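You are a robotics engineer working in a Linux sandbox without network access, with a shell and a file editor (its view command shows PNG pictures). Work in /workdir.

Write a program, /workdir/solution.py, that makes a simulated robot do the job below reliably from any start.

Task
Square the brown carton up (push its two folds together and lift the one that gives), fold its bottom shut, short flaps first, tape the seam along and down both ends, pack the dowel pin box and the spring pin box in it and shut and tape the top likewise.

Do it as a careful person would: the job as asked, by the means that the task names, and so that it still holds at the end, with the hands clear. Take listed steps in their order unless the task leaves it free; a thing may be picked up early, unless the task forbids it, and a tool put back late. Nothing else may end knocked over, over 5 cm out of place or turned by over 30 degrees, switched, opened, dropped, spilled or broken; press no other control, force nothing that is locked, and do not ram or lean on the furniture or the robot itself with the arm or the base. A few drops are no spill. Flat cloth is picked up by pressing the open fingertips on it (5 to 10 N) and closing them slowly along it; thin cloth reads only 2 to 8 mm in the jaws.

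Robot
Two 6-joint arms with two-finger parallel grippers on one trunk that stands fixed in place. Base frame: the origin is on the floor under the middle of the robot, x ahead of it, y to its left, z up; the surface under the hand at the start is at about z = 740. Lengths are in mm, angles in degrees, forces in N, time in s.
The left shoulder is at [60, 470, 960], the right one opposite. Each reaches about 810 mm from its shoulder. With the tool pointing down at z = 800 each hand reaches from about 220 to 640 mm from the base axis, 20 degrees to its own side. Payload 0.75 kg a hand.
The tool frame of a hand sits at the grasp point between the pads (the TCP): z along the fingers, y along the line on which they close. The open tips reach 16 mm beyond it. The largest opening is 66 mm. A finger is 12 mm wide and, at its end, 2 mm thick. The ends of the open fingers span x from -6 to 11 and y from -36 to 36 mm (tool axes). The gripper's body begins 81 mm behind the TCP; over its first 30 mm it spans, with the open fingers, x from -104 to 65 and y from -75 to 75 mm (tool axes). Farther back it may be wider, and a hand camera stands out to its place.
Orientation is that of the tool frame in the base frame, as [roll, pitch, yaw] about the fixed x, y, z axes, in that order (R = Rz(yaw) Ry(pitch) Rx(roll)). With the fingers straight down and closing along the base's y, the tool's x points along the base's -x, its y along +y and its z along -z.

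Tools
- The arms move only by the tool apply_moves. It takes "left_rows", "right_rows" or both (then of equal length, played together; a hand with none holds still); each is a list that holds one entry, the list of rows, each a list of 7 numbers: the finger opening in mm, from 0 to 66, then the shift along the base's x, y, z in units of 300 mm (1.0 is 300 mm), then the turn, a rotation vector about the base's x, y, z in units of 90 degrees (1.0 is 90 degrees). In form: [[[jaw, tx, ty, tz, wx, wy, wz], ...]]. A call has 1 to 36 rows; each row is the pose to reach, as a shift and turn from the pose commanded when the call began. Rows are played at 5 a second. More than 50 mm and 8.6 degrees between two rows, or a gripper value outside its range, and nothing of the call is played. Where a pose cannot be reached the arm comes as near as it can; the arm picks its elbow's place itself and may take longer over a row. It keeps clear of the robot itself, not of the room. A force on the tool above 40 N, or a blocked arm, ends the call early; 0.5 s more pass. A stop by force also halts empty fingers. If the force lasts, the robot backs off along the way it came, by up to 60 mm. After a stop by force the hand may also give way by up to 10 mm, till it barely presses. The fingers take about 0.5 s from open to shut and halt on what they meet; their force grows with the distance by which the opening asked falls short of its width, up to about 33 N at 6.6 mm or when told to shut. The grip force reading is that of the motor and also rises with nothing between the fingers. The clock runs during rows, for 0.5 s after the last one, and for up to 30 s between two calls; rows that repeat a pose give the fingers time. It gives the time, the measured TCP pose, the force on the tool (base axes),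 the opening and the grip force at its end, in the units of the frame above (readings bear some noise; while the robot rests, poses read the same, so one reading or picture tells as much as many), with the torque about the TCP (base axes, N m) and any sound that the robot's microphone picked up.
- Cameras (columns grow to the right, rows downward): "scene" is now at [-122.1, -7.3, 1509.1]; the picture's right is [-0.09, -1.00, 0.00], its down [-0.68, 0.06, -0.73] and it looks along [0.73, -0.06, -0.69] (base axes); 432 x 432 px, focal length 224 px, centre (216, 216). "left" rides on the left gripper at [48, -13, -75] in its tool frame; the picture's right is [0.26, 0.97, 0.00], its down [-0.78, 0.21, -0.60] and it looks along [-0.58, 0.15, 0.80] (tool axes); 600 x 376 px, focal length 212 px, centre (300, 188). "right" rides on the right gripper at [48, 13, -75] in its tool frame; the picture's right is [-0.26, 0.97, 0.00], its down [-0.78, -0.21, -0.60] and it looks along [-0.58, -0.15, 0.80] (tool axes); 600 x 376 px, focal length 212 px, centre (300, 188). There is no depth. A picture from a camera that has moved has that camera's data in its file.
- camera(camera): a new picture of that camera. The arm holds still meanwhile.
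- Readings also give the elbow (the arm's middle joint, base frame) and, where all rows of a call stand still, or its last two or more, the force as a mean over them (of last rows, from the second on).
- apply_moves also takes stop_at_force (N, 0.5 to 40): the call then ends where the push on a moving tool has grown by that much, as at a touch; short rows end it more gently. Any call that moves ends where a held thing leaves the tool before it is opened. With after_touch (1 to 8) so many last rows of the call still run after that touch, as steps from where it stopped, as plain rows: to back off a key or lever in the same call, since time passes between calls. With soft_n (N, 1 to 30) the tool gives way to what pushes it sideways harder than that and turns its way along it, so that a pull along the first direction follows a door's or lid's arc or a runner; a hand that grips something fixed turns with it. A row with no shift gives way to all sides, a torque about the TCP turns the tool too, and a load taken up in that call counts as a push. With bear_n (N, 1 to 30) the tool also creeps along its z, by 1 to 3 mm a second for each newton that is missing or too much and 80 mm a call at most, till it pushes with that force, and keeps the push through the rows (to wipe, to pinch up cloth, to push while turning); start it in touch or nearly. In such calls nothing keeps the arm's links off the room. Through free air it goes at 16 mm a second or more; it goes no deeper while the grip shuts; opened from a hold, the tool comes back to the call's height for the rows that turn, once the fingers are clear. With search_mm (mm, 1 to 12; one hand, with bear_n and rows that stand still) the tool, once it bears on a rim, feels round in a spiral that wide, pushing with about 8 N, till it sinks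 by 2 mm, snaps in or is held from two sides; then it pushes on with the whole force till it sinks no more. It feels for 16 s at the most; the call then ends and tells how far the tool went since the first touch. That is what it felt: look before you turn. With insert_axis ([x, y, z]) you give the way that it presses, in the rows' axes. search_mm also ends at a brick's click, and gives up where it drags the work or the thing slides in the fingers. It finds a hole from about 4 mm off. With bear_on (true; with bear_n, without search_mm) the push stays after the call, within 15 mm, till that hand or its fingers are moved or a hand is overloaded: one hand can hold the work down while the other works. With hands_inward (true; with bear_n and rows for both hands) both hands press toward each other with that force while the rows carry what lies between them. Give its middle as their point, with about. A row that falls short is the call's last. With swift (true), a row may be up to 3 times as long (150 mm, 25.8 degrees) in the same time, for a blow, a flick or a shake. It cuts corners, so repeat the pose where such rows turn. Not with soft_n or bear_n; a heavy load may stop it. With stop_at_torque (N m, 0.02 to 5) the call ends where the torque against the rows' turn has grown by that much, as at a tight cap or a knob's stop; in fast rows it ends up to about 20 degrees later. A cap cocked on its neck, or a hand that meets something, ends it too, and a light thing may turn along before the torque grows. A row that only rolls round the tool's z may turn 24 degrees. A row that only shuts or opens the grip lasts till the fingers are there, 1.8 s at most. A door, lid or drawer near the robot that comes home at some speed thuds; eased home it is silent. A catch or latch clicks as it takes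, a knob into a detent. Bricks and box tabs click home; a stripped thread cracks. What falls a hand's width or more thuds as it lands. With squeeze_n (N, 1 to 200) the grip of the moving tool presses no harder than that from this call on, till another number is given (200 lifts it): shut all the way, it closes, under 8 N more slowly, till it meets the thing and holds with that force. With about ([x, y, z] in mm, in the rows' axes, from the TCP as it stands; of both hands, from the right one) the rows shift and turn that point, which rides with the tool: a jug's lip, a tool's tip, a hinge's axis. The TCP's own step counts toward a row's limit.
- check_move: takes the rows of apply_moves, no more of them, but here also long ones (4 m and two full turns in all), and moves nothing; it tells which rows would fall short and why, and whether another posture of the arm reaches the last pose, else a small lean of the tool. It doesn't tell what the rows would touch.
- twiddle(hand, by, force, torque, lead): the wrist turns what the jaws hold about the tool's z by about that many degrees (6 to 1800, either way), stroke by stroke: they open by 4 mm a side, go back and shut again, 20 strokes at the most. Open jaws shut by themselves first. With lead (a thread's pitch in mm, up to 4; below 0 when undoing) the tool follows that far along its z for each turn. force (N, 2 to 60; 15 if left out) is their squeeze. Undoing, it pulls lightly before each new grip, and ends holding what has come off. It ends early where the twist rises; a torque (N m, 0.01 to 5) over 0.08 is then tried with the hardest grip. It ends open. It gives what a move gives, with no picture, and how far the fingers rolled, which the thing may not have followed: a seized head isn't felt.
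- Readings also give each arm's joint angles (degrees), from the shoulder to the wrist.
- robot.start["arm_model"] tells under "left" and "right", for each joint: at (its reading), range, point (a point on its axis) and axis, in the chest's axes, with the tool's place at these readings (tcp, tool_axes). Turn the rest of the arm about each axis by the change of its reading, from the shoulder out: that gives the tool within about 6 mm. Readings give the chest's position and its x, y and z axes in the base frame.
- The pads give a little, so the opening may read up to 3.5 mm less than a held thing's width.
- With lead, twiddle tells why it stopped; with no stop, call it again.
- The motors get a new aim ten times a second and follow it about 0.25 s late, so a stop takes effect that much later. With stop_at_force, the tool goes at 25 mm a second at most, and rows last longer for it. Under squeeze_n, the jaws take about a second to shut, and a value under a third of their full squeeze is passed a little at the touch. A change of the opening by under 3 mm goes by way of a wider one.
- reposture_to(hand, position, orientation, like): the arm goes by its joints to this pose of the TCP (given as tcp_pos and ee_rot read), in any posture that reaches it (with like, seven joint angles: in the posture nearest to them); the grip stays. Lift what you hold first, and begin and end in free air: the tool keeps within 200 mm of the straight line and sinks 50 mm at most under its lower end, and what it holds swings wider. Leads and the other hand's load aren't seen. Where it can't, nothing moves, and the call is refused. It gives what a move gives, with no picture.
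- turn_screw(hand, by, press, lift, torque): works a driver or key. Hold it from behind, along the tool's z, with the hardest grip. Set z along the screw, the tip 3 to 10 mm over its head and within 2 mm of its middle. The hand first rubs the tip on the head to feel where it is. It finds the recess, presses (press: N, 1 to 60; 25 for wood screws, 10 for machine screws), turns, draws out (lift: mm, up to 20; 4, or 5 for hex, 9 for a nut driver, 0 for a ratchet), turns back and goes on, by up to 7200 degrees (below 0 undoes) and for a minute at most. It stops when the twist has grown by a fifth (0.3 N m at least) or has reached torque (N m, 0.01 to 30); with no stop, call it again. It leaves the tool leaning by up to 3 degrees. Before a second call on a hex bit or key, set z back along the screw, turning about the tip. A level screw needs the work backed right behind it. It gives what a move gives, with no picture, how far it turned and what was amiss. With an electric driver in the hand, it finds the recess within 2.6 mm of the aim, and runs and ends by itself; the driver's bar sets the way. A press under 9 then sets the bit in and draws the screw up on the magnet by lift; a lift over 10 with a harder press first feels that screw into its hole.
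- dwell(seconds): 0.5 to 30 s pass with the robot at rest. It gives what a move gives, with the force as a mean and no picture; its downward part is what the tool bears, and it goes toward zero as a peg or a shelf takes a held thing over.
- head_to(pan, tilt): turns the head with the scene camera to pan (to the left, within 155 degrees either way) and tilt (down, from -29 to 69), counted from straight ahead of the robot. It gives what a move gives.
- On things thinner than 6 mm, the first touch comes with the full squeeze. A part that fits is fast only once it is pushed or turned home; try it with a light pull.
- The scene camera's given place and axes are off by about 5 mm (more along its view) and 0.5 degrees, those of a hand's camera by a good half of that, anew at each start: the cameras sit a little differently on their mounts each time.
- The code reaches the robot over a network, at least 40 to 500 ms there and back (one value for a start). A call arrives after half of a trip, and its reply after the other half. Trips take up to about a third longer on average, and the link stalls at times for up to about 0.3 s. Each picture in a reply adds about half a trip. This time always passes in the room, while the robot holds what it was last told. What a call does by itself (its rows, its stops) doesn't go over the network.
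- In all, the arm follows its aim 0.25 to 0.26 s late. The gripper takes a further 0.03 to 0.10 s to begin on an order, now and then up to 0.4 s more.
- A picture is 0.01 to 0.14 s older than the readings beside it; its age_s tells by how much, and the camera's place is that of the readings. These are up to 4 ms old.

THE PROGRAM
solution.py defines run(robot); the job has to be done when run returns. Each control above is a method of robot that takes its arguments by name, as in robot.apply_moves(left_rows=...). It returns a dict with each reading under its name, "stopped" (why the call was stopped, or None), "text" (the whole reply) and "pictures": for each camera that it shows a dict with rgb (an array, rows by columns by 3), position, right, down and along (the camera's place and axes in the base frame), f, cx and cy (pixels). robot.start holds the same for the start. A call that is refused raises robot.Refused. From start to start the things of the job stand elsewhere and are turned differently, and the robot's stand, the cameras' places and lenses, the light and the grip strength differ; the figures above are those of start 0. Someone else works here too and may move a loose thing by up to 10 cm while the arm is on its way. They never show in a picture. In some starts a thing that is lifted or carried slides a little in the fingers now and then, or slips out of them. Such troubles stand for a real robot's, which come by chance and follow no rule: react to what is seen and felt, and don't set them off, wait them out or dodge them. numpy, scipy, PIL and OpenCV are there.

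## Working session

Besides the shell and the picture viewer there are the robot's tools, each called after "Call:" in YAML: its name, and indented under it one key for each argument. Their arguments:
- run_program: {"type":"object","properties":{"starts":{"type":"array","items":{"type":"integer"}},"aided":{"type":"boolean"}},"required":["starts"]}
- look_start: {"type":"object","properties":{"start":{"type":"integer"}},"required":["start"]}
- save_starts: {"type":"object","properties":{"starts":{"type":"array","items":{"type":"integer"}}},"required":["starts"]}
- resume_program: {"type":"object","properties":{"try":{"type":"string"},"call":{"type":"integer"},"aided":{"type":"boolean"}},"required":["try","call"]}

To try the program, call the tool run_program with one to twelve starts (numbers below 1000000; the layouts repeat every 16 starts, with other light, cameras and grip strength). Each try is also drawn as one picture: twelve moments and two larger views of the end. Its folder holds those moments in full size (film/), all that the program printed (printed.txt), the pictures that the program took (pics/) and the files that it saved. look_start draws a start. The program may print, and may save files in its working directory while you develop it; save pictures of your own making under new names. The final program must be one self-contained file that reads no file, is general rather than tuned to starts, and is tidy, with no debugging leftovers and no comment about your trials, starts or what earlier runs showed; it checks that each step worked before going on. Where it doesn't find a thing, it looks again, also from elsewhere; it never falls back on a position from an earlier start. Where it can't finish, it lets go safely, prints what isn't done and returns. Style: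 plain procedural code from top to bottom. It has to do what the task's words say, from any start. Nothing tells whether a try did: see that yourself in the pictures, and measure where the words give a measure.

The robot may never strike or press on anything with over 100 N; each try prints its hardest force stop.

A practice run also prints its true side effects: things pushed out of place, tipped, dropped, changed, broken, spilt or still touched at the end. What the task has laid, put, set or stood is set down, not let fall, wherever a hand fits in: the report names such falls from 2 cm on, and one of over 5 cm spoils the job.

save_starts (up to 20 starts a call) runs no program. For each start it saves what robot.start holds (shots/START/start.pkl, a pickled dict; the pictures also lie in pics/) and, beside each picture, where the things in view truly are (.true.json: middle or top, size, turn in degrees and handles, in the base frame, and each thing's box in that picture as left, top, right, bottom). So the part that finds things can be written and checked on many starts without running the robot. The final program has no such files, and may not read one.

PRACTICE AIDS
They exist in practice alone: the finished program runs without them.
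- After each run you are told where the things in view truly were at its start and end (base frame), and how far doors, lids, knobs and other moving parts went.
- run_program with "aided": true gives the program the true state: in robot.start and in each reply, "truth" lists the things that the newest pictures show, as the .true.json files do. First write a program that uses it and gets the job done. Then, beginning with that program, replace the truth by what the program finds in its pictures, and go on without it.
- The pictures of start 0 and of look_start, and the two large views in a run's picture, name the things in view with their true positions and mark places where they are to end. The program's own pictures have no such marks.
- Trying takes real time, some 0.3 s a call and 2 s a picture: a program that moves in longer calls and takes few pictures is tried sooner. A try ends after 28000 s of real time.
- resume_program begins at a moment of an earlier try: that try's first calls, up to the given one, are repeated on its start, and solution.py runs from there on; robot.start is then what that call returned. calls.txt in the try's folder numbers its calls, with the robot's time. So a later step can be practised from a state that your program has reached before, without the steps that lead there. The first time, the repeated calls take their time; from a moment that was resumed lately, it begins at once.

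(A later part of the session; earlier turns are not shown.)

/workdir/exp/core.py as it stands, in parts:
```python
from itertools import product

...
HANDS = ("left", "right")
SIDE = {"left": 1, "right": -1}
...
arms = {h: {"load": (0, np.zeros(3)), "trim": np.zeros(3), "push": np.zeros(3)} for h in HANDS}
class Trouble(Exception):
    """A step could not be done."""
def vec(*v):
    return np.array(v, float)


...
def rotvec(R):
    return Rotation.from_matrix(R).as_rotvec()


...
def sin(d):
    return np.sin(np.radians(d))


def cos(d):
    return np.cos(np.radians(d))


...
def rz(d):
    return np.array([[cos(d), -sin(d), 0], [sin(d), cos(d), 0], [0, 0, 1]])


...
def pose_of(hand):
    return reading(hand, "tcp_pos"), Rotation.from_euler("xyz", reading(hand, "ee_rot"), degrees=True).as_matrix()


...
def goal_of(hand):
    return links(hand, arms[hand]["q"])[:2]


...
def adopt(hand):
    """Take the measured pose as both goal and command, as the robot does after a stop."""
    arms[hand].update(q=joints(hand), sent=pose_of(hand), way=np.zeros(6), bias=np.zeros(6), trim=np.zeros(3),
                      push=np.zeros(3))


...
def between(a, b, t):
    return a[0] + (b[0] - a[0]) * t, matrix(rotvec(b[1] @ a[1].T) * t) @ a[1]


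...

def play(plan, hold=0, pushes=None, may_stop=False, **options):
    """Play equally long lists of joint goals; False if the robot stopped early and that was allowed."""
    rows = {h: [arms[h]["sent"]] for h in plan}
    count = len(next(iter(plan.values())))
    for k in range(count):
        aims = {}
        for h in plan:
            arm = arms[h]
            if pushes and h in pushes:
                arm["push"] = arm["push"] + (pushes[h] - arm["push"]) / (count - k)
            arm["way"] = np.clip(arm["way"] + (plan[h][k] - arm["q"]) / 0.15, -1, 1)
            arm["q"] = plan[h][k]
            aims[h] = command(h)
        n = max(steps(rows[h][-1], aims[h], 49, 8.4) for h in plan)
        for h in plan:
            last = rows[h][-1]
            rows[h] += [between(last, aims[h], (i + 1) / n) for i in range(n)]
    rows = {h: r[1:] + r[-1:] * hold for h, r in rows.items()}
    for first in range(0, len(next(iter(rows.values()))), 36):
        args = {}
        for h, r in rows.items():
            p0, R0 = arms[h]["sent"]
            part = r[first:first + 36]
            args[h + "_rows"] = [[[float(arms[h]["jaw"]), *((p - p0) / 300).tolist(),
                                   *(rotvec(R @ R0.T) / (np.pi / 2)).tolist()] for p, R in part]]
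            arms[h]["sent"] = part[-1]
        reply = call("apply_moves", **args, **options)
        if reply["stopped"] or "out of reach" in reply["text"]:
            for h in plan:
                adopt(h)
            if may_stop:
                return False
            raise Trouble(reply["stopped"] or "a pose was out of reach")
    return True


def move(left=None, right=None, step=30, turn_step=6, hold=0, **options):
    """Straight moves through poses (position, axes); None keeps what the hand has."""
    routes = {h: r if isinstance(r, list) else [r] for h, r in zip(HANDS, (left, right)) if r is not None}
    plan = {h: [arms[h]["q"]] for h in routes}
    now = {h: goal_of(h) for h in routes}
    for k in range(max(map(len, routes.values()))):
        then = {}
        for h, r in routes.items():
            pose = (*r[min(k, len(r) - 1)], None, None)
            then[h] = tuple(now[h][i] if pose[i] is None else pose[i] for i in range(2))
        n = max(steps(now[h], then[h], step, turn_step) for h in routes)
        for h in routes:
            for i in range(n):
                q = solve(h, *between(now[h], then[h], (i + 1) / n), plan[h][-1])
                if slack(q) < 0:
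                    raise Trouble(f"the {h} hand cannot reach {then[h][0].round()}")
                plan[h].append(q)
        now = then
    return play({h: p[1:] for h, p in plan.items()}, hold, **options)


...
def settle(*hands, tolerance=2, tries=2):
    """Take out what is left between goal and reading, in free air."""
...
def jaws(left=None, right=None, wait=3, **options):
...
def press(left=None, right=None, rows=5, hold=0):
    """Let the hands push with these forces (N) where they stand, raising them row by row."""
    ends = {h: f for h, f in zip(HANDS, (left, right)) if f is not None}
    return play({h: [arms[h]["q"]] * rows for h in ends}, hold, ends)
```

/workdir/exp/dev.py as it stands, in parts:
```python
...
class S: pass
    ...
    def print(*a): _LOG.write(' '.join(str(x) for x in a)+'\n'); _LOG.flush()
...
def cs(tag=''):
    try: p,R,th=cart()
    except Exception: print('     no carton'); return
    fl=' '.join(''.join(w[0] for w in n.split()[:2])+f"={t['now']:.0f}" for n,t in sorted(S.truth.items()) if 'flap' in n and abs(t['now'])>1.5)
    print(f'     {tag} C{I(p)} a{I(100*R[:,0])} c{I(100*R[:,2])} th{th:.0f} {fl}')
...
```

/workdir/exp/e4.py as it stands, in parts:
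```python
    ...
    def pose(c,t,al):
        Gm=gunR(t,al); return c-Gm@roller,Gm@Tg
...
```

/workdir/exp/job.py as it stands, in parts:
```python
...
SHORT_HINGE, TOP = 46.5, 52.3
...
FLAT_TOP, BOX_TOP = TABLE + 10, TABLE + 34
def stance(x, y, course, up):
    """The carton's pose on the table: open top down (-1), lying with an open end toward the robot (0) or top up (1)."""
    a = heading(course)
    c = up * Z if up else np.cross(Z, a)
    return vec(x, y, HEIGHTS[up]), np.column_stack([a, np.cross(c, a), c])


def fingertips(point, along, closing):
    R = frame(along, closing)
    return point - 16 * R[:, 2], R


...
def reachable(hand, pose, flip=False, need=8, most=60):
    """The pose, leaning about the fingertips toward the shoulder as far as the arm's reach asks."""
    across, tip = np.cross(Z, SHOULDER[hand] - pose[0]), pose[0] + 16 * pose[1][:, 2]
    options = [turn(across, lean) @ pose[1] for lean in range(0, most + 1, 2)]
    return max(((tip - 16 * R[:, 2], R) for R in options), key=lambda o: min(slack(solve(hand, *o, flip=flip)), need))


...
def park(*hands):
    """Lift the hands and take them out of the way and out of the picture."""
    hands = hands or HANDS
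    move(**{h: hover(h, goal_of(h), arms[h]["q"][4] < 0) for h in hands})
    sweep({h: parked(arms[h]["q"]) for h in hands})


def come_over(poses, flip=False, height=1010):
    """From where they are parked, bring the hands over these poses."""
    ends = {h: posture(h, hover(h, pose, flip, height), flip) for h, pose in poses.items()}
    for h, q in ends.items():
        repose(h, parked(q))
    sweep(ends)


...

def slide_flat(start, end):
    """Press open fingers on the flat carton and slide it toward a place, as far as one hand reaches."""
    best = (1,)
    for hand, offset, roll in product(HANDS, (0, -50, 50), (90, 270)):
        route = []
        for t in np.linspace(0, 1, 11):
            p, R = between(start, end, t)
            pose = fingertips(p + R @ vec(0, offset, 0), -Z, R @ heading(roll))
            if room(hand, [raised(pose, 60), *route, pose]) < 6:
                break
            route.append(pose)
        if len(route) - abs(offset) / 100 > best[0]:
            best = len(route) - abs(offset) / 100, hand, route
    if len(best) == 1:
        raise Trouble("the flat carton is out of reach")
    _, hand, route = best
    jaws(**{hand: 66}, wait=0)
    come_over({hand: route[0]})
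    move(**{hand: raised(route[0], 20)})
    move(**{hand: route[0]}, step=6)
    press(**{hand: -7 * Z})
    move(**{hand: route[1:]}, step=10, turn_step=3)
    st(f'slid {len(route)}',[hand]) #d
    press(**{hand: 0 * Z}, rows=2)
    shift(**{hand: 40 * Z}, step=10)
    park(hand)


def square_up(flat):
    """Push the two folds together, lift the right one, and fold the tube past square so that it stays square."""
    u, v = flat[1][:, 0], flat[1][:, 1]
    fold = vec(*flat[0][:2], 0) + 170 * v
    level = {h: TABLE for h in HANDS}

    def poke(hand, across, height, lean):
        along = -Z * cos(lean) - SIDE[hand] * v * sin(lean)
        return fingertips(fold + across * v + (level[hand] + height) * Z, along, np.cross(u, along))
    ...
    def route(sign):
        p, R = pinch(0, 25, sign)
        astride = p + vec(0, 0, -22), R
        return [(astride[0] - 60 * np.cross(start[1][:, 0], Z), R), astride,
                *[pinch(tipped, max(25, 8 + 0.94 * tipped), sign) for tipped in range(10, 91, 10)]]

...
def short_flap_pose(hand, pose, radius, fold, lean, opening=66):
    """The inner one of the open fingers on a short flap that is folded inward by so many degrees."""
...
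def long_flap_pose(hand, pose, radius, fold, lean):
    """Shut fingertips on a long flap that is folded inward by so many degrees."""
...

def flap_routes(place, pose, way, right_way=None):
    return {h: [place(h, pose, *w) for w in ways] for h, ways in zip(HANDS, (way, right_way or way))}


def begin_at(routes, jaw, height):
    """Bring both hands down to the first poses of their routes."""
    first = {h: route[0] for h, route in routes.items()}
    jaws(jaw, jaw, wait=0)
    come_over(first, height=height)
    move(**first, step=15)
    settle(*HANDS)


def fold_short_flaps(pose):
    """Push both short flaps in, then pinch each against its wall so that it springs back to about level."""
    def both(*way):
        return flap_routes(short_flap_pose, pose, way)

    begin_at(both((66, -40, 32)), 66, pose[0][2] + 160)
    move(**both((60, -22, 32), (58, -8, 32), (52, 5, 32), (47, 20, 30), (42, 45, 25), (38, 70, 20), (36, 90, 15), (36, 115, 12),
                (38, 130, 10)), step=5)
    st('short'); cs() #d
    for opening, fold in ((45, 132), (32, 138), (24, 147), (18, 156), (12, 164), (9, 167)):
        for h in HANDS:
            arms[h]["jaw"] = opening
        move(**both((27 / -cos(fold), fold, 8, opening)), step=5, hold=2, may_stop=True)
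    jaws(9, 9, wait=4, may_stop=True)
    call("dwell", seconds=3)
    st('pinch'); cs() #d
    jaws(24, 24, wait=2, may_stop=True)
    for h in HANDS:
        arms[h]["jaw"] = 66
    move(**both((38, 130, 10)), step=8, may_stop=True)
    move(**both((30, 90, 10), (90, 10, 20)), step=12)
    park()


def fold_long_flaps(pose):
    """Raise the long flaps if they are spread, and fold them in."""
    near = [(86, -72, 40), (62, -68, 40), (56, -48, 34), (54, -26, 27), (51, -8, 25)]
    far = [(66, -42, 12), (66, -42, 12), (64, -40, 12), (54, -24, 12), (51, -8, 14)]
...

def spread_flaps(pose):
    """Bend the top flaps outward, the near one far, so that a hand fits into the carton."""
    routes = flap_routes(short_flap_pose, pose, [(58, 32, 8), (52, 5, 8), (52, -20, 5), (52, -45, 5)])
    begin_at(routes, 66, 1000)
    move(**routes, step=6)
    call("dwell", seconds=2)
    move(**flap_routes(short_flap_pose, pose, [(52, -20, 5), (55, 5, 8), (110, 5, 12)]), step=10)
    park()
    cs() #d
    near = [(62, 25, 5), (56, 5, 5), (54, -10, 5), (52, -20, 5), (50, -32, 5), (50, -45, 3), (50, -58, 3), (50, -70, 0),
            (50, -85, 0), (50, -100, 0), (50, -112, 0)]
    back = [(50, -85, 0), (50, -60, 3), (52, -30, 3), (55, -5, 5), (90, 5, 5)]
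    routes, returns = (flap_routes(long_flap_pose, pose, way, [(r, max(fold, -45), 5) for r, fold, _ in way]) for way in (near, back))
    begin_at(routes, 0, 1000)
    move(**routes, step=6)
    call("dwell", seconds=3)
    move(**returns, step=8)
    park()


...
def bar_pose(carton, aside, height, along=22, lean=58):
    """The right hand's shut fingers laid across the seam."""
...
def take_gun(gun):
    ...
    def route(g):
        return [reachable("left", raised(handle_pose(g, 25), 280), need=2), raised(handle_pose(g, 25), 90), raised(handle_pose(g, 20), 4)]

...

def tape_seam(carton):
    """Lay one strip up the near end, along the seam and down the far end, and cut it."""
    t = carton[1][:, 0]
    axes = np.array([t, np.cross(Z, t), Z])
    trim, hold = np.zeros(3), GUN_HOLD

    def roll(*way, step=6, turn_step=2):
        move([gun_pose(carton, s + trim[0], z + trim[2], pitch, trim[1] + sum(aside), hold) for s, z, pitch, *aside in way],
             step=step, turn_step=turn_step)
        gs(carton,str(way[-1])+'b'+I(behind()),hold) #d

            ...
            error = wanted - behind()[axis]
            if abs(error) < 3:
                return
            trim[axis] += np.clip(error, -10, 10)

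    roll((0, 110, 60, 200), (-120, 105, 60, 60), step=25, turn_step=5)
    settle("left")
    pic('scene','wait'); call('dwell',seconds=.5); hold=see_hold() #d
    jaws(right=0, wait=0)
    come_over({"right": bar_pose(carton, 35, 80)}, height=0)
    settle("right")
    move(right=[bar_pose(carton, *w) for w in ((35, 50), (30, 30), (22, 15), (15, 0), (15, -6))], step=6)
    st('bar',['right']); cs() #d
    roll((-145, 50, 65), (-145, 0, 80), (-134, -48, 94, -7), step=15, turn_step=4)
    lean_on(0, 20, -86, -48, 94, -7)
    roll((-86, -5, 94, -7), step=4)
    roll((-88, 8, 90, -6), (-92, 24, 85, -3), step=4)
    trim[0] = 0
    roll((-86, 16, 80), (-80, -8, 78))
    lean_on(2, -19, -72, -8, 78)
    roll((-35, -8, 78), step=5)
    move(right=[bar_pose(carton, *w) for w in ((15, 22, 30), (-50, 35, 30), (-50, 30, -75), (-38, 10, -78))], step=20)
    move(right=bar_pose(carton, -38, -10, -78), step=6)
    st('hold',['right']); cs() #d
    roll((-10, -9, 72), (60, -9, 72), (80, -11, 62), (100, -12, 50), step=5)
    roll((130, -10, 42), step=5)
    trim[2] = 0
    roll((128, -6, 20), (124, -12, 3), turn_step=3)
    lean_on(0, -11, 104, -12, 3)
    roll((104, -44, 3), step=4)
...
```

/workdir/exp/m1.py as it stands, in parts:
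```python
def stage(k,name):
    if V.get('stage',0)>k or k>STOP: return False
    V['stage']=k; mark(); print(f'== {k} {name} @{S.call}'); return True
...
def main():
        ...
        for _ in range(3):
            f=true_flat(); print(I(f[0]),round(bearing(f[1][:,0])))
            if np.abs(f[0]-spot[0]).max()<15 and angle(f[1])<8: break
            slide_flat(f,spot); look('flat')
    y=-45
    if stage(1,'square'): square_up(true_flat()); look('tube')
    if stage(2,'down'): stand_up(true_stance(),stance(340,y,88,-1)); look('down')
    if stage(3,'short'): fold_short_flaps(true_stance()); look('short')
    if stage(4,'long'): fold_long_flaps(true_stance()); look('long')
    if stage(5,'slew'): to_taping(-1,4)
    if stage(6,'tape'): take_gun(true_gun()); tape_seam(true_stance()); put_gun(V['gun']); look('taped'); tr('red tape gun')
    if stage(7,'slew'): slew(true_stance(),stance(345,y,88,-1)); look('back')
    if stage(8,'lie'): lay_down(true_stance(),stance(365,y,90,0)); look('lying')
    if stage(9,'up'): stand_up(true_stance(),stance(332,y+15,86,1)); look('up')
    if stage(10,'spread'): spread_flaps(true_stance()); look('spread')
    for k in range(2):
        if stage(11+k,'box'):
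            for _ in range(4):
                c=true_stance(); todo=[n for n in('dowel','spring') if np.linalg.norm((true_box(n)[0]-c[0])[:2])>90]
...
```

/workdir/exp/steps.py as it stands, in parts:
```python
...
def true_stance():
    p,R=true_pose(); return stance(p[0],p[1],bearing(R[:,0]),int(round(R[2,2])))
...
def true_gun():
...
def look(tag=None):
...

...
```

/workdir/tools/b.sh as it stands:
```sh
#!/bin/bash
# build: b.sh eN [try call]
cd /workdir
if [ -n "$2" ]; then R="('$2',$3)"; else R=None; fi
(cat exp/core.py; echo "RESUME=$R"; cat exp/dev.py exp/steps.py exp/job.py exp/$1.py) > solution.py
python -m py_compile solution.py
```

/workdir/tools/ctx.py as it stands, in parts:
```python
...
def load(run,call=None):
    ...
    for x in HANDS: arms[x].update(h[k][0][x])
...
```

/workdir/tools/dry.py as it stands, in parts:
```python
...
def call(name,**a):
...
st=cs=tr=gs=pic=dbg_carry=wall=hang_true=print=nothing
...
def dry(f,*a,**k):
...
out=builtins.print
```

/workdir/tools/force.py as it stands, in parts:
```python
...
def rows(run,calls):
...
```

```bash
cd /workdir; cat tools/moved.py tools/dry.py tools/t4.py tools/ctx.py; python - <<'E'
import pickle,glob
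seen=set()
for f in sorted(glob.glob('runs/08*/reads.pkl')):
    for k,r in pickle.load(open(f,'rb')).items():
        s=r.get('stopped')
        if s and s[20:60] not in seen: seen.add(s[20:60]); print(f,k,s)
print(list(r))
E
```

```text
import pickle,sys,glob
run=sys.argv[1] if len(sys.argv)>1 else sorted(glob.glob('/workdir/runs/*'))[-1]
r=pickle.load(open(run+'/reads.pkl','rb')); last={}
for k in sorted(r):
    for n in('red tape gun','dowel pin box','spring pin box'):
        t=r[k]['truth'].get(n)
        if t and (n not in last or max(abs(a-b) for a,b in zip(t['centre'],last[n]))>1.5):
            last[n]=t['centre']; print(k,n,t['centre'],t['yaw'],'L',r[k].get('left_tcp_pos'),'R',r[k].get('right_tcp_pos'))
# dry run: reach of a step without the simulator
exec(open('/workdir/tools/ctx.py').read())
import builtins
LOW={}
def _upd():
    r={}
    for h in HANDS:
        q=arms[h]['q']; m,pt=arms[h]['load']; p,R=links(h,q-m*LOAD_BEND*levers(h,q,pt))[:2]
        r.update({h+'_tcp_pos':p,h+'_ee_rot':Rotation.from_matrix(R).as_euler('xyz',degrees=True),h+'_joint angles':np.insert(q,2,0),h+'_opening':arms[h]['jaw'],h+'_force':np.zeros(3),h+'_grip_force':0})
    state['reading']=r
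def play(plan,hold=0,pushes=None,may_stop=False,**o):
    for h,Q in plan.items():
        last=arms[h]['q']
        for q in Q:
            l=LOW.setdefault(h,[99,99,0,0]); s=np.minimum(q-LIMITS[:,0],LIMITS[:,1]-q)
            if s.min()<l[0]: l[0]=s.min(); l[3]=int(s.argmin())
            l[1]=min(l[1],q[2]); l[2]=max(l[2],np.abs(q-last).max()); last=q
        arms[h]['q']=Q[-1]
    _upd(); return True
def call(name,**a):
    _upd(); return dict(state['reading'],stopped=None,text='')
def nothing(*a,**k): return ''
st=cs=tr=gs=pic=dbg_carry=wall=hang_true=print=nothing
def see_hold(): return GUN_HOLD
def touch_down(*hands): return {h:TABLE for h in hands}
def dry(f,*a,**k):
    LOW.clear()
    for h in HANDS: arms[h].update(q=vec(20,0,88,0,90,0),jaw=66,load=(0,np.zeros(3)),bias=np.zeros(6),way=np.zeros(6))
    _upd()
    try: f(*a,**k)
    except Trouble as e:
        import traceback; return 'X'+str(e)[4]+str([t.lineno for t in traceback.extract_tb(e.__traceback__)][1:-1])
    return ' '.join(f'{h[0]}{l[0]:.0f}q{l[3]}/{l[1]:.0f}'+(f'!{l[2]:.0f}' if l[2]>16 else '') for h,l in LOW.items())
out=builtins.print
exec(open('/workdir/tools/dry.py').read())
G=lambda y:(vec(322,y-20,769),np.eye(3))
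for up in(-1,1):
    x=315 if up<0 else 327
    for y in(-25,-10,10): out(up,y,' | '.join(dry(tape_seam,stance(x,y,c,up)) for c in(35,40,45,50,55)))
    out(dry(slew,stance(340,-45,90,up),taping_place(up,G(139))))
for p in((322,119),(425,159),(372,319),(322,420),(322,450),(420,420)):
    g=vec(*p,769),np.eye(3); out(p,dry(take_gun,g),dry(lambda:(take_gun(G(239)),put_gun(g))))
import sys
__name__='offline'
exec(open('/workdir/exp/core.py').read()); RESUME=None
exec(open('/workdir/exp/dev.py').read()); exec(open('/workdir/exp/steps.py').read()); exec(open('/workdir/exp/job.py').read())
def load(run,call=None):
    h=pickle.load(open(f'/workdir/runs/{run}/state.pkl','rb')); k=call or max(h)
    for x in HANDS: arms[x].update(h[k][0][x])
    V.update(h[k][1]); return k
runs/080_start1/reads.pkl 118 stopped in row 1 (left hand): the force on the tool passed its limit at 40 N (the readings are from after the stop); the commanded pose is now the measured one
runs/080_start10/reads.pkl 84 stopped in row 3 (right hand): the held thing left the tool; the commanded pose is now the measured one
runs/080_start12/reads.pkl 98 stopped in row 2 (left hand): the held thing left the tool; the commanded pose is now the measured one
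['stopped', 'time_s', 'left_tcp_pos', 'left_ee_rot', 'left_force', 'left_wrist_torque', 'left_opening', 'left_grip_force', 'left_joint angles', 'left_elbow', 'right_tcp_pos', 'right_ee_rot', 'right_force', 'right_wrist_torque', 'right_opening', 'right_grip_force', 'right_joint angles', 'right_elbow', "right joints allow a turn about the tool's z of", 'chest position', 'chest axes', 'head pan, tilt', 'truth']
```

```bash
cd /workdir; sed -n '/== 6/,/== 7/p' runs/080_start2/log.txt | cut -c1-150 | head -32;  sed -n '/== 16/,/== 17/p' runs/080_start2/log.txt | grep -A1 -E 'bar|hold:'; sed -n '/== 6/,/== 7/p' runs/080_start9/log.txt | grep -A1 -E 'bar|hold:'; for s in 2 9; do python tools/moved.py runs/080_start$s | awk '{print $1,$2,$5,$6,$7}' | awk 'NR<4'; done
```

```text
== 6 tape @136
[143] gun: L (371,320,763) d(-1,1,1) F(1,0,6) o22.0
   lifted 21.6 17.6 (144,38,131)(-1,0,2)
   lifted 21.5 33.0 (157,39,118)(-4,2,-1)
[148] (-120, 105, 60, 60)b(-1,-1,2) felt(-119,61,103) true(-128,63,106) al58 gz(-2,-3)
   hold (132,8,136)(2,-4,-1)
[155] bar: R (322,23,925) d(-3,2,9) F(2,1,9)
      C(312,3,861) a(68,73,0) c(0,0,-100) th87 bb=80 bt=2 fb=80 lb=98 rb=96
[156] (-134, -48, 94, -7)b(1,1,0) felt(-135,-8,-48) true(-126,-2,-48) al96 gz(-2,1)
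   ~rip
[157] (-86, -48, 94, -7)b(21,-4,0) felt(-107,-3,-48) true(-118,4,-52) al88 gz(-2,1)
   ~rip, rip
[158] (-86, -5, 94, -7)b(19,-5,4) felt(-105,-2,-9) true(-117,5,-13) al87 gz(-3,1)
[159] (-92, 24, 85, -3)b(1,1,0) felt(-93,-4,24) true(-89,3,21) al86 gz(-1,1)
   ~rip
[160] (-80, -8, 78)b(6,6,-26) felt(-86,-6,18) true(-86,1,16) al77 gz(0,-1)
[161] (-72, -8, 78)b(11,6,-26) felt(-83,-6,18) true(-82,1,15) al76 gz(-1,-1)
   ~rip
[162] (-72, -8, 78)b(2,4,-20) felt(-74,-4,18) true(-74,5,16) al77 gz(-1,0)
   ~rip
[163] (-35, -8, 78)b(5,5,-19) felt(-40,-5,17) true(-40,3,15) al77 gz(-1,0)
[165] hold: R (294,-88,919) d(-1,1,7) F(1,-2,10)
      C(313,4,861) a(68,73,0) c(0,0,-100) th87 bb=87 bt=2 fb=88 lb=98 rb=96
   ~rip, rip, rip, rip
   ~rip
[167] (100, -12, 50)b(14,7,-20) felt(86,-7,14) true(80,0,16) al44 gz(-2,3)
   ~rip
[168] (130, -10, 42)b(-1,1,0) felt(131,-1,-3) true(135,9,-10) al43 gz(1,3)
[169] (124, -12, 3)b(-1,0,0) felt(125,0,-12) true(123,12,-22) al4 gz(4,0)
   ~rip
[170] (104, -12, 3)b(-12,5,-1) felt(116,-5,-11) true(116,11,-26) al6 gz(4,-1)
   ~rip
[426] bar: R (322,34,854) d(-3,2,4) F(-6,-5,10)
      C(311,15,795) a(71,70,0) c(-1,1,100) th87 bb=88 bt=84 fb=88 ft=84 lb=90 lt=90 rb=90 rt=96
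--
[437] hold: R (289,-75,852) d(-2,1,6) F(-2,-6,14)
      C(312,15,795) a(71,70,0) c(-1,1,100) th87 bb=88 bt=89 fb=88 ft=89 lb=90 lt=90 rb=90 rt=96
[155] bar: R (332,24,926) d(1,8,10) F(1,3,11)
      C(319,-2,861) a(71,70,0) c(0,0,-100) th87 bb=87 bt=4 fb=91 lb=105 rb=106
--
[164] hold: R (303,-85,925) d(6,7,13) F(2,-4,18)
      C(319,0,861) a(70,71,0) c(0,0,-100) th87 bb=90 fb=91 ft=2 lb=105 rb=105
1 dowel [593.0, 161.0, 757.0]
1 spring [483.0, -173.0, 757.0]
3 red [415.0, 339.0, 769.0]
1 red [465.0, 339.0, 769.0]
1 dowel [655.0, 101.0, 757.0]
1 spring [597.0, -150.0, 757.0]
```

```bash
cd /workdir; python - <<'E'
import re
c=open('exp/core.py').read()
old=c[c.index('    rows = {h: r[1:] + r[-1:] * hold'):c.index('def move(')]
new='''    rows = {h: r[1:] + r[-1:] * hold for h, r in rows.items()}
    first, slips = 0, 0
    while first < len(next(iter(rows.values()))):
        args = {}
        for h, r in rows.items():
            p0, R0 = arms[h]["sent"]
            part = r[first:first + 36]
            args[h + "_rows"] = [[[float(arms[h]["jaw"]), *((p - p0) / 300).tolist(),
                                   *(rotvec(R @ R0.T) / (np.pi / 2)).tolist()] for p, R in part]]
            arms[h]["sent"] = part[-1]
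        reply = call("apply_moves", **args, **options)
        slipped = re.search(r"row (\\d+).*left the tool", reply["stopped"] or "")
        if slipped and loose and slips < 5:
            for h in plan:
                arms[h]["sent"] = pose_of(h)
            first, slips = first + int(slipped.group(1)) - 1, slips + 1
        elif reply["stopped"] or "out of reach" in reply["text"]:
            for h in plan:
                adopt(h)
            if may_stop:
                return False
            raise Trouble(reply["stopped"] or "a pose was out of reach")
        else:
            first += 36
    return True


'''
c=c.replace(old,new).replace('may_stop=False, **options):\n    """Play equally long lists of joint goals; False if the robot stopped early and that was allowed."""',
 'may_stop=False, loose=False, **options):\n    """Play equally long lists of joint goals; False if the robot stopped early and that was allowed.\n\n    With loose, the rows go on when something slides out from between the fingers."""')
c=c.replace('from itertools import product','import re\nfrom itertools import product')
open('exp/core.py','w').write(c)

j=open('exp/job.py').read()
def sub(a,b,new):
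    global j
    i=j.index(a); k=j.index(b,i); j=j[:i]+new+j[k:]
sub('def slide_flat(','def square_up(','''def slide_flat(start, end):
    """Press the fingertips of both hands on the flat carton, turn it square and slide it to a place."""
    def tips(pose, height=0):
        return {h: reachable(h, fingertips(pose[0] + pose[1] @ vec(-25, 115 * SIDE[h], height), -Z, Y), need=10) for h in HANDS}

    square = vec(end[0][0], start[0][1] + 0.25 * (end[0][1] - start[0][1]), FLAT_TOP), end[1]
    path = [between(a, b, t) for a, b in ((start, square), (square, end)) for t in (0.25, 0.5, 0.75, 1)]
    jaws(0, 0, wait=0)
    come_over(tips(start))
    move(**tips(start, 25))
    settle(*HANDS)
    move(**tips(start), step=6)
    press(-8 * Z, -8 * Z)
    move(**{h: [tips(pose)[h] for pose in path] for h in HANDS}, step=10, turn_step=3)
    st('slid') #d
    press(0 * Z, 0 * Z, rows=2)
    move(**tips(end, 40), step=10)
    park()


''')
sub('def flap_routes(','def spread_flaps(','''def flap_routes(place, pose, way, right_way=None):
    return {h: [place(h, pose, *w) for w in ways] for h, ways in zip(HANDS, (way, right_way or way))}


def begin_at(routes, jaw, height):
    """Bring both hands down to the first poses of their routes."""
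    first = {h: route[0] for h, route in routes.items()}
    jaws(jaw, jaw, wait=0)
    come_over(first, height=height)
    move(**first, step=15)
    settle(*HANDS)


def fold_short_flaps(pose, gap=12):
    """Push each short flap in while the other hand backs the carton, and pinch it so that it springs back to about level."""
    def go(hand, *way, **options):
        routes = {h: goal_of(h) for h in HANDS}
        routes[hand] = [short_flap_pose(hand, pose, *w) for w in way]
        move(**routes, loose=True, **options)

    begin_at(flap_routes(short_flap_pose, pose, [(40, -70, 42)], [(62, -45, 34)]), 66, pose[0][2] + 160)
    go("left", (10, -30, 42), step=6)
    for hand in ("right", "left"):
        if hand == "left":
            go(hand, (26, -65, 42), (56, -45, 34), step=10)
        go(hand, (50, -22, 34), (45, -6, 32), (42, 15, 30), (40, 45, 25), (38, 70, 20), (36, 90, 15), (36, 115, 12), (38, 130, 10), step=5)
        st('short'); cs() #d
        for opening, fold in ((45, 132), (32, 138), (24, 147), (18, 156), (gap, 164)):
            arms[hand]["jaw"] = opening
            go(hand, (27 / -cos(fold), fold, 8, opening), step=5, hold=2)
        call("dwell", seconds=3)
        st('pinch',[hand]); cs() #d
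        jaws(**{hand: 24}, wait=2, loose=True)
    for h in HANDS:
        arms[h]["jaw"] = 66
    move(**flap_routes(short_flap_pose, pose, [(38, 130, 10)]), step=8, loose=True)
    move(**flap_routes(short_flap_pose, pose, [(30, 90, 10), (90, 10, 20)]), step=12, loose=True)
    park()


def fold_long_flaps(pose, spread):
    """Fold the near flap in while the right hand backs the carton, then the far one while the left holds it down."""
    def go(hand, *way, force=0, step=5):
        fold = way[-1][1]
        push = force * (SIDE[hand] * np.cross(pose[1][:, 0], Z) * cos(fold) - Z * sin(fold))
        move(**{hand: [long_flap_pose(hand, pose, *w) for w in way]}, step=step, pushes={hand: push})
        st(str(fold)); cs() #d

    near = [(88, -85, 40), (66, -82, 40), (60, -62, 38), (54, -42, 33), (48, -24, 28)] if spread else [(54, -32, 28)]
    begin_at(flap_routes(long_flap_pose, pose, near[:1], [(40, -65, 38)]), 0, pose[0][2] + 160)
    go("right", (10, -30, 38))
    for hand, way in (("left", near), ("right", [(26, -62, 38), (56, -42, 25), (50, -24, 25)])):
        go(hand, *way, (46, -6, 25), step=6)
        go(hand, (43, 15, 22), (42, 35, 20), force=5)
        go(hand, (41, 52, 20), (40, 70, 20), force=9)
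        go(hand, (40, 92, 20), force=16 if hand == "left" else 12)
    call("dwell", seconds=2)
    move(**flap_routes(long_flap_pose, pose, [(44, 55, 20), (110, 10, 15)]), step=12, pushes={h: 0 * Z for h in HANDS})
    park()


''')
sub('def tape_seam(','def tape_seam(','''def hold_flaps(carton):
    """Press both long flaps down with the left hand, and lay the right hand's fingers across them in its stead."""
    t = carton[1][:, 0]

    def fork(height):
        return fingertips(carton[0] - 55 * t + (TOP + height) * Z, t * sin(20) - Z * cos(20), np.cross(t, Z))

    jaws(66, 0, wait=0)
    come_over({"left": fork(60), "right": bar_pose(carton, -20, 90)}, height=0)
    move(fork(42), step=10)
    settle(*HANDS)
    for opening, height, force in ((66, 30, 4), (58, 18, 10), (51, 8, 15), (46, 0, 20)):
        arms["left"]["jaw"] = opening
        move(fork(height), step=4, pushes={"left": -force * Z}, loose=True)
    st('fork',['left']); cs() #d
    move(right=bar_pose(carton, 16, 22), step=15)
    settle("right")
    move(right=bar_pose(carton, 16, 0), step=6)
    press(0 * Z, -17 * Z)
    move(fork(60), step=12, loose=True)
    st('bar',['right']); cs() #d
    park("left")


''')
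sub('    jaws(right=0, wait=0)\n    come_over({"right": bar_pose(carton, 35, 80)}','    roll((-145, 50, 65)','')
j=j.replace('''    move(right=[bar_pose(carton, *w) for w in ((15, 22, 30), (-50, 35, 30),''','''    press(right=0 * Z, rows=2)
    move(right=[bar_pose(carton, *w) for w in ((15, 22, 30), (-50, 35, 30),''')
open('exp/job.py','w').write(j)
m=open('exp/m1.py').read()
m=m.replace("fold_long_flaps(true_stance()); look('long')\n    if stage(5","fold_long_flaps(true_stance(),False); look('long')\n    if stage(5").replace("fold_long_flaps(true_stance()); look","fold_long_flaps(true_stance(),True); look")
m=m.replace("take_gun(true_gun()); tape_seam(true_stance())","hold_flaps(true_stance()); look('held'); take_gun(true_gun()); tape_seam(true_stance())")
open('exp/m1.py','w').write(m)
E
cat > tools/t5.py <<'E'
exec(open('/workdir/tools/dry.py').read())
F=lambda x,y,t:(vec(x,y,750),rz(t))
for s,e in((F(433,182,29),F(345,-120,0)),(F(377,-110,0),F(345,-231,0)),(F(419,88,34),F(345,-120,0)),(F(341,-13,-8),F(300,-120,0)),(F(411,31,-13),F(345,-120,0)),(F(480,250,29),F(345,-120,0))): out('slide',dry(slide_flat,s,e))
for up in(-1,1):
    for x,y,c in((340,-45,90),(325,-25,84),(355,-65,97),(360,-30,84),(320,-60,96)):
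        s=stance(x,y,c,up); out(up,x,y,c,dry(fold_short_flaps,s),'|',dry(fold_long_flaps,s,up>0))
    x=315 if up<0 else 327
    for y in(-25,15): out(up,y,' | '.join(dry(hold_flaps,stance(x,y,c,up)) for c in(35,45,55)))
E
sed -i 's/^def play(plan,hold=0,pushes=None,may_stop=False,\*\*o)/def play(plan,hold=0,pushes=None,**o)/' tools/dry.py; python tools/t5.py
```

```text
slide l14q2/32 r10q1/39
slide l9q2/27 r34q4/88
slide l14q2/32 r10q1/33
slide l20q1/46 r34q4/83
slide l14q2/32 r25q1/58
slide Xr[86]
-1 340 -45 90 l34q4/79 r34q4/88 | l34q4/83 r8q2/26
-1 325 -25 84 l34q4/84 r34q4/88 | l34q4/88 r13q2/31
-1 355 -65 97 l34q4/73 r34q4/88 | l34q4/73 r13q2/31
-1 360 -30 84 l34q4/75 r34q4/88 | l34q4/85 r12q2/30
-1 320 -60 96 l34q4/81 r34q4/88 | l34q4/79 r12q2/30
-1 -25 Xl[432] | Xl[432] | Xl[432]
-1 15 l11q2/29 r27q1/67 | Xl[442] | Xl[432]
1 340 -45 90 l33q1/82 r34q4/88 | l34q4/86 r14q1/47
1 325 -25 84 l34q4/85 r34q4/88 | l34q4/88 r15q1/46
1 355 -65 97 l30q1/78 r34q4/88 | l33q1/77 r14q1/44
1 360 -30 84 l31q1/76 r34q4/88 | l32q5/88 r14q1/45
1 320 -60 96 l34q1/85 r34q4/88 | l34q4/83 r15q1/45
1 -25 Xl[432] | Xl[432] | Xl[432]
1 15 l14q2/32 r19q1/70 | l14q2/32 r14q1/54 | Xl[432]
```

```bash
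cd /workdir; python - <<'E'
j=open('exp/job.py').read()
def sub(a,b,new):
    global j
    i=j.index(a); k=j.index(b,i); j=j[:i]+new+j[k:]
sub('def hold_flaps(','def tape_seam(','''def hold_flaps(carton):
    """Press one long flap down with the left hand, and lay the right hand's fingers across both in its stead."""
    def flap(radius, fold):
        return long_flap_pose("left", carton, radius, fold, 35)

    jaws(0, 0, wait=0)
    come_over({"left": flap(70, 10), "right": bar_pose(carton, -30, 100)}, height=carton[0][2] + 130)
    move(flap(46, 20), step=10)
    settle(*HANDS)
    move([flap(42, 45), flap(41, 65)], step=5, pushes={"left": -6 * Z})
    move(flap(40, 92), step=5, pushes={"left": -15 * Z})
    st('fork',['left']); cs() #d
    move(right=bar_pose(carton, 14, 55), step=15)
    settle("right")
    move(right=bar_pose(carton, 16, 0), step=6, pushes={"right": -5 * Z})
    press(-5 * Z, -16 * Z)
    move([flap(44, 55), flap(90, 10)], step=12, pushes={"left": 0 * Z})
    st('bar',['right']); cs() #d
    park("left")


''')
j=j.replace('''    begin_at(flap_routes(long_flap_pose, pose, near[:1], [(40, -65, 38)]), 0, pose[0][2] + 160)
    go("right", (10, -30, 38))
    for hand, way in (("left", near), ("right", [(26, -62, 38), (56, -42, 25), (50, -24, 25)])):''','''    lean = 38 if spread else 22
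    begin_at(flap_routes(long_flap_pose, pose, near[:1], [(36, -65, lean)]), 0, pose[0][2] + 160)
    go("right", (10, -30, lean))
    far = [(26, -62, lean), (56, -42, 25), (50, -24, 25)] if spread else [(22, -50, lean), (48, -20, lean)]
    for hand, way in (("left", near), ("right", far)):''').replace('''go(hand, *way, (46, -6, 25), step=6)
        go(hand, (43, 15, 22)''','''go(hand, *way, (46, -6, 22), step=6)
        go(hand, (43, 15, 20)''')
open('exp/job.py','w').write(j)
E
python tools/t5.py | tail -14; tools/b.sh m1
```

```text
-1 340 -45 90 l34q4/79 r34q4/88 | l34q4/83 r21q2/39
-1 325 -25 84 l34q4/84 r34q4/88 | l34q4/88 r30q1/52
-1 355 -65 97 l34q4/73 r34q4/88 | l34q4/73 r10q2/28
-1 360 -30 84 l34q4/75 r34q4/88 | l34q4/85 r18q2/36
-1 320 -60 96 l34q4/81 r34q4/88 | l34q4/79 r24q2/42
-1 -25 l14q5/88 r32q1/75 | l15q5/88 r27q1/61 | l14q5/88 r19q4/43
-1 15 l16q5/88 r27q1/66 | l16q5/88 r21q1/49 | l14q5/88 r14q2/32
1 340 -45 90 l33q1/82 r34q4/88 | l34q4/86 r14q1/45
1 325 -25 84 l34q4/85 r34q4/88 | l34q4/88 r15q1/44
1 355 -65 97 l30q1/78 r34q4/88 | l33q1/77 r14q1/44
1 360 -30 84 l31q1/76 r34q4/88 | l32q5/88 r14q1/47
1 320 -60 96 l34q1/85 r34q4/88 | l34q4/83 r15q1/44
1 -25 l12q5/88 r24q1/78 | l11q5/88 r19q1/64 | l16q5/88 r14q1/47
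1 15 l17q5/88 r19q1/69 | l9q5/88 r14q1/53 | l14q5/88 r12q1/43
```

Call:
run_program:
  starts: [1,3,5,10]
  aided: true

```text
start 1: the program ran to its end; ended at 276 s after 136 calls; force stops 1, the hardest at 40 N; side effects: pin carton back bottom is still touched; picture: runs/081_start1/film.png
truly, at the start (base frame, mm): brown carton middle [377.0, -40.0, 742.0], turned -90.0 degrees; dowel pin box middle [626.0, -119.0, 757.0], turned 172.0 degrees; brown carton inside top [332.0, -40.0, 813.0], turned -90.0 degrees; spring pin box middle [625.0, -216.0, 757.0], turned -158.0 degrees; red tape gun middle [415.0, 139.0, 769.0], turned 2.0 degrees; brown carton left wall middle [376.0, -10.0, 748.0], turned to 2.0 degrees (shut 90.0, open 0.0); brown carton left bottom flap middle [294.0, -10.0, 748.0], turned to 0.0 degrees (shut 90.0, open 0.0); brown carton left top flap middle [459.0, -10.0, 748.0], turned to 0.0 degrees (shut 90.0, open 0.0); brown carton back wall middle [376.0, -180.0, 751.0], turned to 178.0 degrees (shut 90.0, open 0.0); brown carton front bottom flap middle [290.0, -40.0, 742.0], turned to 0.0 degrees (shut 90.0, open 0.0); brown carton back bottom flap middle [290.0, -180.0, 751.0], turned to 0.0 degrees (shut 90.0, open 0.0); brown carton back top flap middle [463.0, -180.0, 751.0], turned to 0.0 degrees (shut 90.0, open 0.0); brown carton front top flap middle [463.0, -40.0, 742.0], turned to 0.0 degrees (shut 90.0, open 0.0)
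truly, at the end (base frame, mm): brown carton middle [262.0, -36.0, 861.0], turned -95.0 degrees; dowel pin box middle [626.0, -119.0, 757.0], turned 172.0 degrees; brown carton inside top [334.0, -43.0, 906.0], turned -95.0 degrees; spring pin box middle [625.0, -216.0, 757.0], turned -158.0 degrees; brown carton left wall middle [343.0, 58.0, 861.0], turned to 89.3 degrees (shut 90.0, open 0.0); brown carton left top flap middle [343.0, 58.0, 779.0], turned to 0.0 degrees (shut 90.0, open 0.0); red tape gun middle [415.0, 139.0, 769.0], turned 2.0 degrees; brown carton left bottom flap middle [339.0, 22.0, 906.0], turned to 93.0 degrees (shut 90.0, open 0.0); brown carton back wall middle [405.0, -51.0, 861.0], turned to 90.7 degrees (shut 90.0, open 0.0); brown carton back top flap middle [400.0, -50.0, 775.0], turned to 7.3 degrees (shut 90.0, open 0.0); brown carton back bottom flap middle [370.0, -48.0, 911.0], turned to 90.6 degrees (shut 90.0, open 0.0); brown carton front bottom flap middle [291.0, -39.0, 934.0], turned to 53.0 degrees (shut 90.0, open 0.0); brown carton front top flap middle [261.0, -36.0, 775.0], turned to -1.5 degrees (shut 90.0, open 0.0); brown carton right bottom flap middle [328.0, -110.0, 905.0], turned to 94.1 degrees (shut 90.0, open 0.0); brown carton right wall middle [325.0, -145.0, 861.0], turned to 89.3 degrees (shut 90.0, open 0.0); brown carton right top flap middle [324.0, -145.0, 779.0], turned to -0.0 degrees (shut 90.0, open 0.0)
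truly, parts that move: brown carton left wall turns from 90 (shut) to 0 (open) degrees: 2 at the start, 2 to 135 on the way, 89.3 at the end; brown carton left bottom flap turns from 90 (shut) to 0 (open) degrees: 0 at the start, 0 to 154.8 on the way, 93 at the end; brown carton left top flap turns from 90 (shut) to 0 (open) degrees: 0 at the start, 0 to 0 on the way, 0 at the end; brown carton back wall turns from 90 (shut) to 0 (open) degrees: 178 at the start, 45 to 178 on the way, 90.7 at the end; brown carton front bottom flap turns from 90 (shut) to 0 (open) degrees: 0 at the start, -1.3 to 90.4 on the way, 53 at the end; brown carton back bottom flap turns from 90 (shut) to 0 (open) degrees: 0 at the start, -8.2 to 90.6 on the way, 90.6 at the end; brown carton back top flap turns from 90 (shut) to 0 (open) degrees: 0 at the start, -0.3 to 7.6 on the way, 7.3 at the end; brown carton front top flap turns from 90 (shut) to 0 (open) degrees: 0 at the start, -3.1 to 3.7 on the way, -1.5 at the end

start 3: the program ran to its end; ended at 164 s after 101 calls; force stops 0; side effects: pin carton right is still touched; pin carton right bottom is still touched; picture: runs/081_start3/film.png
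truly, at the start (base frame, mm): dowel pin box middle [632.0, 224.0, 757.0], turned 175.0 degrees; brown carton inside top [359.0, 222.0, 813.0], turned -61.0 degrees; spring pin box middle [548.0, -23.0, 757.0], turned 112.0 degrees; bronze bush middle [502.0, -732.0, 757.0], turned 90.0 degrees; feed unit base middle [562.0, -590.0, 803.0], turned -90.0 degrees; red tape gun middle [410.0, 440.0, 769.0], turned 2.0 degrees; short sleeve middle [562.0, -732.0, 763.0], turned 90.0 degrees; brown carton left top flap middle [456.0, 310.0, 748.0], turned to 0.0 degrees (shut 90.0, open 0.0); brown carton left wall middle [384.0, 270.0, 748.0], turned to 2.0 degrees (shut 90.0, open 0.0); feed roller middle [502.0, -788.0, 759.0], turned 90.0 degrees; short sleeve middle [562.0, -448.0, 763.0], turned 90.0 degrees; brown carton front top flap middle [474.0, 285.0, 742.0], turned to 0.0 degrees (shut 90.0, open 0.0); feed roller middle [502.0, -392.0, 759.0], turned 90.0 degrees; brown carton left bottom flap middle [312.0, 230.0, 748.0], turned to 0.0 degrees (shut 90.0, open 0.0); toothed pulley middle [622.0, -732.0, 755.0], turned 90.0 degrees; bronze bush middle [502.0, -844.0, 757.0], turned 90.0 degrees
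truly, at the end (base frame, mm): brown carton middle [254.0, -43.0, 862.0], turned -84.0 degrees; dowel pin box middle [632.0, 224.0, 757.0], turned 175.0 degrees; brown carton inside top [326.0, -36.0, 906.0], turned -84.0 degrees; spring pin box middle [550.0, -67.0, 757.0], turned 123.0 degrees; brown carton right bottom flap middle [335.0, -123.0, 878.0], turned to 149.0 degrees (shut 90.0, open 0.0); brown carton right wall middle [336.0, -141.0, 862.0], turned to 86.6 degrees (shut 90.0, open 0.0); brown carton left bottom flap middle [316.0, 61.0, 944.0], turned to 1.1 degrees (shut 90.0, open 0.0); brown carton left wall middle [316.0, 62.0, 861.0], turned to 86.6 degrees (shut 90.0, open 0.0); brown carton back bottom flap middle [399.0, -36.0, 948.0], turned to -1.4 degrees (shut 90.0, open 0.0); brown carton back wall middle [398.0, -36.0, 862.0], turned to 93.4 degrees (shut 90.0, open 0.0); brown carton front bottom flap middle [254.0, -43.0, 948.0], turned to 0.4 degrees (shut 90.0, open 0.0); brown carton left top flap middle [316.0, 62.0, 779.0], turned to 0.0 degrees (shut 90.0, open 0.0); brown carton back top flap middle [398.0, -37.0, 775.0], turned to 0.2 degrees (shut 90.0, open 0.0); brown carton front top flap middle [255.0, -43.0, 775.0], turned to 0.9 degrees (shut 90.0, open 0.0); feed roller middle [502.0, -392.0, 759.0], turned 90.0 degrees; feed roller middle [562.0, -392.0, 759.0], turned 90.0 degrees
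truly, parts that move: brown carton left top flap turns from 90 (shut) to 0 (open) degrees: 0 at the start, 0 to 0 on the way, 0 at the end; brown carton left wall turns from 90 (shut) to 0 (open) degrees: 2 at the start, 2 to 135 on the way, 86.6 at the end; brown carton front top flap turns from 90 (shut) to 0 (open) degrees: 0 at the start, 0 to 3.8 on the way, 0.9 at the end; brown carton left bottom flap turns from 90 (shut) to 0 (open) degrees: 0 at the start, 0 to 1.4 on the way, 1.1 at the end; brown carton front bottom flap turns from 90 (shut) to 0 (open) degrees: 0 at the start, 0 to 0.4 on the way, 0.4 at the end; brown carton back top flap turns from 90 (shut) to 0 (open) degrees: 0 at the start, -0.2 to 0.4 on the way, 0.2 at the end; brown carton back wall turns from 90 (shut) to 0 (open) degrees: 178 at the start, 45 to 178 on the way, 93.4 at the end; brown carton back bottom flap turns from 90 (shut) to 0 (open) degrees: 0 at the start, -7.8 to 0 on the way, -1.4 at the end

start 5: the program ran to its end; ended at 1072 s after 548 calls; force stops 0; side effects: none; picture: runs/081_start5/film.png
truly, at the start (base frame, mm): dowel pin box middle [586.0, 10.0, 757.0], turned -95.0 degrees; brown carton inside top [332.0, 60.0, 813.0], turned -90.0 degrees; spring pin box middle [627.0, -136.0, 757.0], turned 40.0 degrees; bronze bush middle [502.0, -648.0, 757.0], turned 90.0 degrees; feed roller middle [502.0, -592.0, 759.0], turned 90.0 degrees; short sleeve middle [562.0, -648.0, 763.0], turned 90.0 degrees; feed unit base middle [562.0, -790.0, 803.0], turned -90.0 degrees; brown carton left bottom flap middle [294.0, 90.0, 748.0], turned to 0.0 degrees (shut 90.0, open 0.0); red tape gun middle [415.0, 239.0, 769.0], turned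 2.0 degrees; feed roller middle [562.0, -592.0, 759.0], turned 90.0 degrees; brown carton left wall middle [376.0, 90.0, 748.0], turned to 2.0 degrees (shut 90.0, open 0.0); brown carton front bottom flap middle [290.0, 60.0, 742.0], turned to 0.0 degrees (shut 90.0, open 0.0); brown carton left top flap middle [459.0, 90.0, 748.0], turned to 0.0 degrees (shut 90.0, open 0.0); kitting board middle [592.0, -592.0, 756.0], turned -90.0 degrees; toothed pulley middle [622.0, -648.0, 755.0], turned 90.0 degrees; brown carton front top flap middle [463.0, 60.0, 742.0], turned to 0.0 degrees (shut 90.0, open 0.0)
truly, at the end (base frame, mm): brown carton left top flap middle [359.0, 66.0, 839.0], turned to 90.0 degrees (shut 90.0, open 0.0); brown carton back top flap middle [282.0, 48.0, 843.0], turned to 90.3 degrees (shut 90.0, open 0.0); brown carton front top flap middle [335.0, -2.0, 843.0], turned to 90.4 degrees (shut 90.0, open 0.0); brown carton left wall middle [385.0, 91.0, 792.0], turned to 87.3 degrees (shut 90.0, open 0.0); brown carton back wall middle [259.0, 75.0, 792.0], turned to 92.7 degrees (shut 90.0, open 0.0); red tape gun middle [426.0, 248.0, 769.0], turned -3.0 degrees; brown carton right wall middle [232.0, -45.0, 792.0], turned to 87.3 degrees (shut 90.0, open 0.0)
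truly, parts that move: brown carton left bottom flap turns from 90 (shut) to 0 (open) degrees: 0 at the start, 0 to 155.7 on the way, 89.7 at the end; brown carton left wall turns from 90 (shut) to 0 (open) degrees: 2 at the start, 2 to 135 on the way, 87.3 at the end; brown carton front bottom flap turns from 90 (shut) to 0 (open) degrees: 0 at the start, -1.5 to 90.4 on the way, 90.1 at the end; brown carton left top flap turns from 90 (shut) to 0 (open) degrees: 0 at the start, -39.3 to 143.6 on the way, 90 at the end; brown carton front top flap turns from 90 (shut) to 0 (open) degrees: 0 at the start, -41 to 90.4 on the way, 90.4 at the end; brown carton back top flap turns from 90 (shut) to 0 (open) degrees: 0 at the start, -118.6 to 90.4 on the way, 90.3 at the end; brown carton back wall turns from 90 (shut) to 0 (open) degrees: 178 at the start, 45 to 178 on the way, 92.7 at the end; brown carton back bottom flap turns from 90 (shut) to 0 (open) degrees: 0 at the start, -9.2 to 90.4 on the way, 90.1 at the end

start 10: the program ran to its end; ended at 64 s after 38 calls; force stops 1, the hardest at 40 N; side effects: pin carton is still touched; pin carton right is still touched; picture: runs/081_start10/film.png
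truly, at the start (base frame, mm): brown carton middle [385.0, 67.0, 742.0], turned -79.0 degrees; dowel pin box middle [638.0, 197.0, 757.0], turned 149.0 degrees; brown carton inside top [341.0, 59.0, 813.0], turned -79.0 degrees; spring pin box middle [631.0, 62.0, 757.0], turned -71.0 degrees; brown carton back bottom flap middle [327.0, -87.0, 751.0], turned to 0.0 degrees (shut 90.0, open 0.0); brown carton back wall middle [411.0, -70.0, 751.0], turned to 178.0 degrees (shut 90.0, open 0.0); brown carton back top flap middle [496.0, -54.0, 751.0], turned to 0.0 degrees (shut 90.0, open 0.0); brown carton front bottom flap middle [300.0, 51.0, 742.0], turned to 0.0 degrees (shut 90.0, open 0.0); brown carton left bottom flap middle [298.0, 81.0, 748.0], turned to 0.0 degrees (shut 90.0, open 0.0); red tape gun middle [430.0, 336.0, 769.0], turned 0.0 degrees; brown carton left wall middle [379.0, 97.0, 748.0], turned to 2.0 degrees (shut 90.0, open 0.0); brown carton front top flap middle [470.0, 83.0, 742.0], turned to 0.0 degrees (shut 90.0, open 0.0); brown carton left top flap middle [460.0, 112.0, 748.0], turned to 0.0 degrees (shut 90.0, open 0.0); bronze bush middle [502.0, -436.0, 757.0], turned 90.0 degrees
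truly, at the end (base frame, mm): brown carton middle [354.0, -28.0, 779.0], turned -85.0 degrees; dowel pin box middle [638.0, 197.0, 757.0], turned 149.0 degrees; brown carton inside top [307.0, -5.0, 846.0], turned -85.0 degrees; spring pin box middle [631.0, 62.0, 757.0], turned -71.0 degrees; brown carton left wall middle [351.0, 2.0, 774.0], turned to 2.0 degrees (shut 90.0, open 0.0); brown carton right wall middle [368.0, -184.0, 845.0], turned to 2.0 degrees (shut 90.0, open 0.0); brown carton left bottom flap middle [269.0, -5.0, 774.0], turned to 0.0 degrees (shut 90.0, open 0.0); brown carton back wall middle [365.0, -154.0, 840.0], turned to 178.0 degrees (shut 90.0, open 0.0); brown carton left top flap middle [433.0, 10.0, 774.0], turned to 0.0 degrees (shut 90.0, open 0.0); brown carton front bottom flap middle [268.0, -36.0, 779.0], turned to 0.1 degrees (shut 90.0, open 0.0); brown carton back top flap middle [451.0, -146.0, 840.0], turned to 0.0 degrees (shut 90.0, open 0.0); brown carton front top flap middle [440.0, -20.0, 779.0], turned to 0.0 degrees (shut 90.0, open 0.0); brown carton back bottom flap middle [279.0, -161.0, 840.0], turned to 0.0 degrees (shut 90.0, open 0.0); bronze bush middle [502.0, -436.0, 757.0], turned 90.0 degrees; red tape gun middle [430.0, 336.0, 769.0], turned 0.0 degrees; feed roller middle [502.0, -492.0, 759.0], turned 90.0 degrees
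truly, parts that move: brown carton back bottom flap turns from 90 (shut) to 0 (open) degrees: 0 at the start, 0 to 0 on the way, 0 at the end; brown carton back wall turns from 90 (shut) to 0 (open) degrees: 178 at the start, 178 to 178 on the way, 178 at the end; brown carton back top flap turns from 90 (shut) to 0 (open) degrees: 0 at the start, 0 to 0 on the way, 0 at the end; brown carton front bottom flap turns from 90 (shut) to 0 (open) degrees: 0 at the start, 0 to 0.1 on the way, 0.1 at the end; brown carton left bottom flap turns from 90 (shut) to 0 (open) degrees: 0 at the start, 0 to 0 on the way, 0 at the end; brown carton left wall turns from 90 (shut) to 0 (open) degrees: 2 at the start, 2 to 2 on the way, 2 at the end; brown carton front top flap turns from 90 (shut) to 0 (open) degrees: 0 at the start, 0 to 0 on the way, 0 at the end; brown carton left top flap turns from 90 (shut) to 0 (open) degrees: 0 at the start, 0 to 0 on the way, 0 at the end
```

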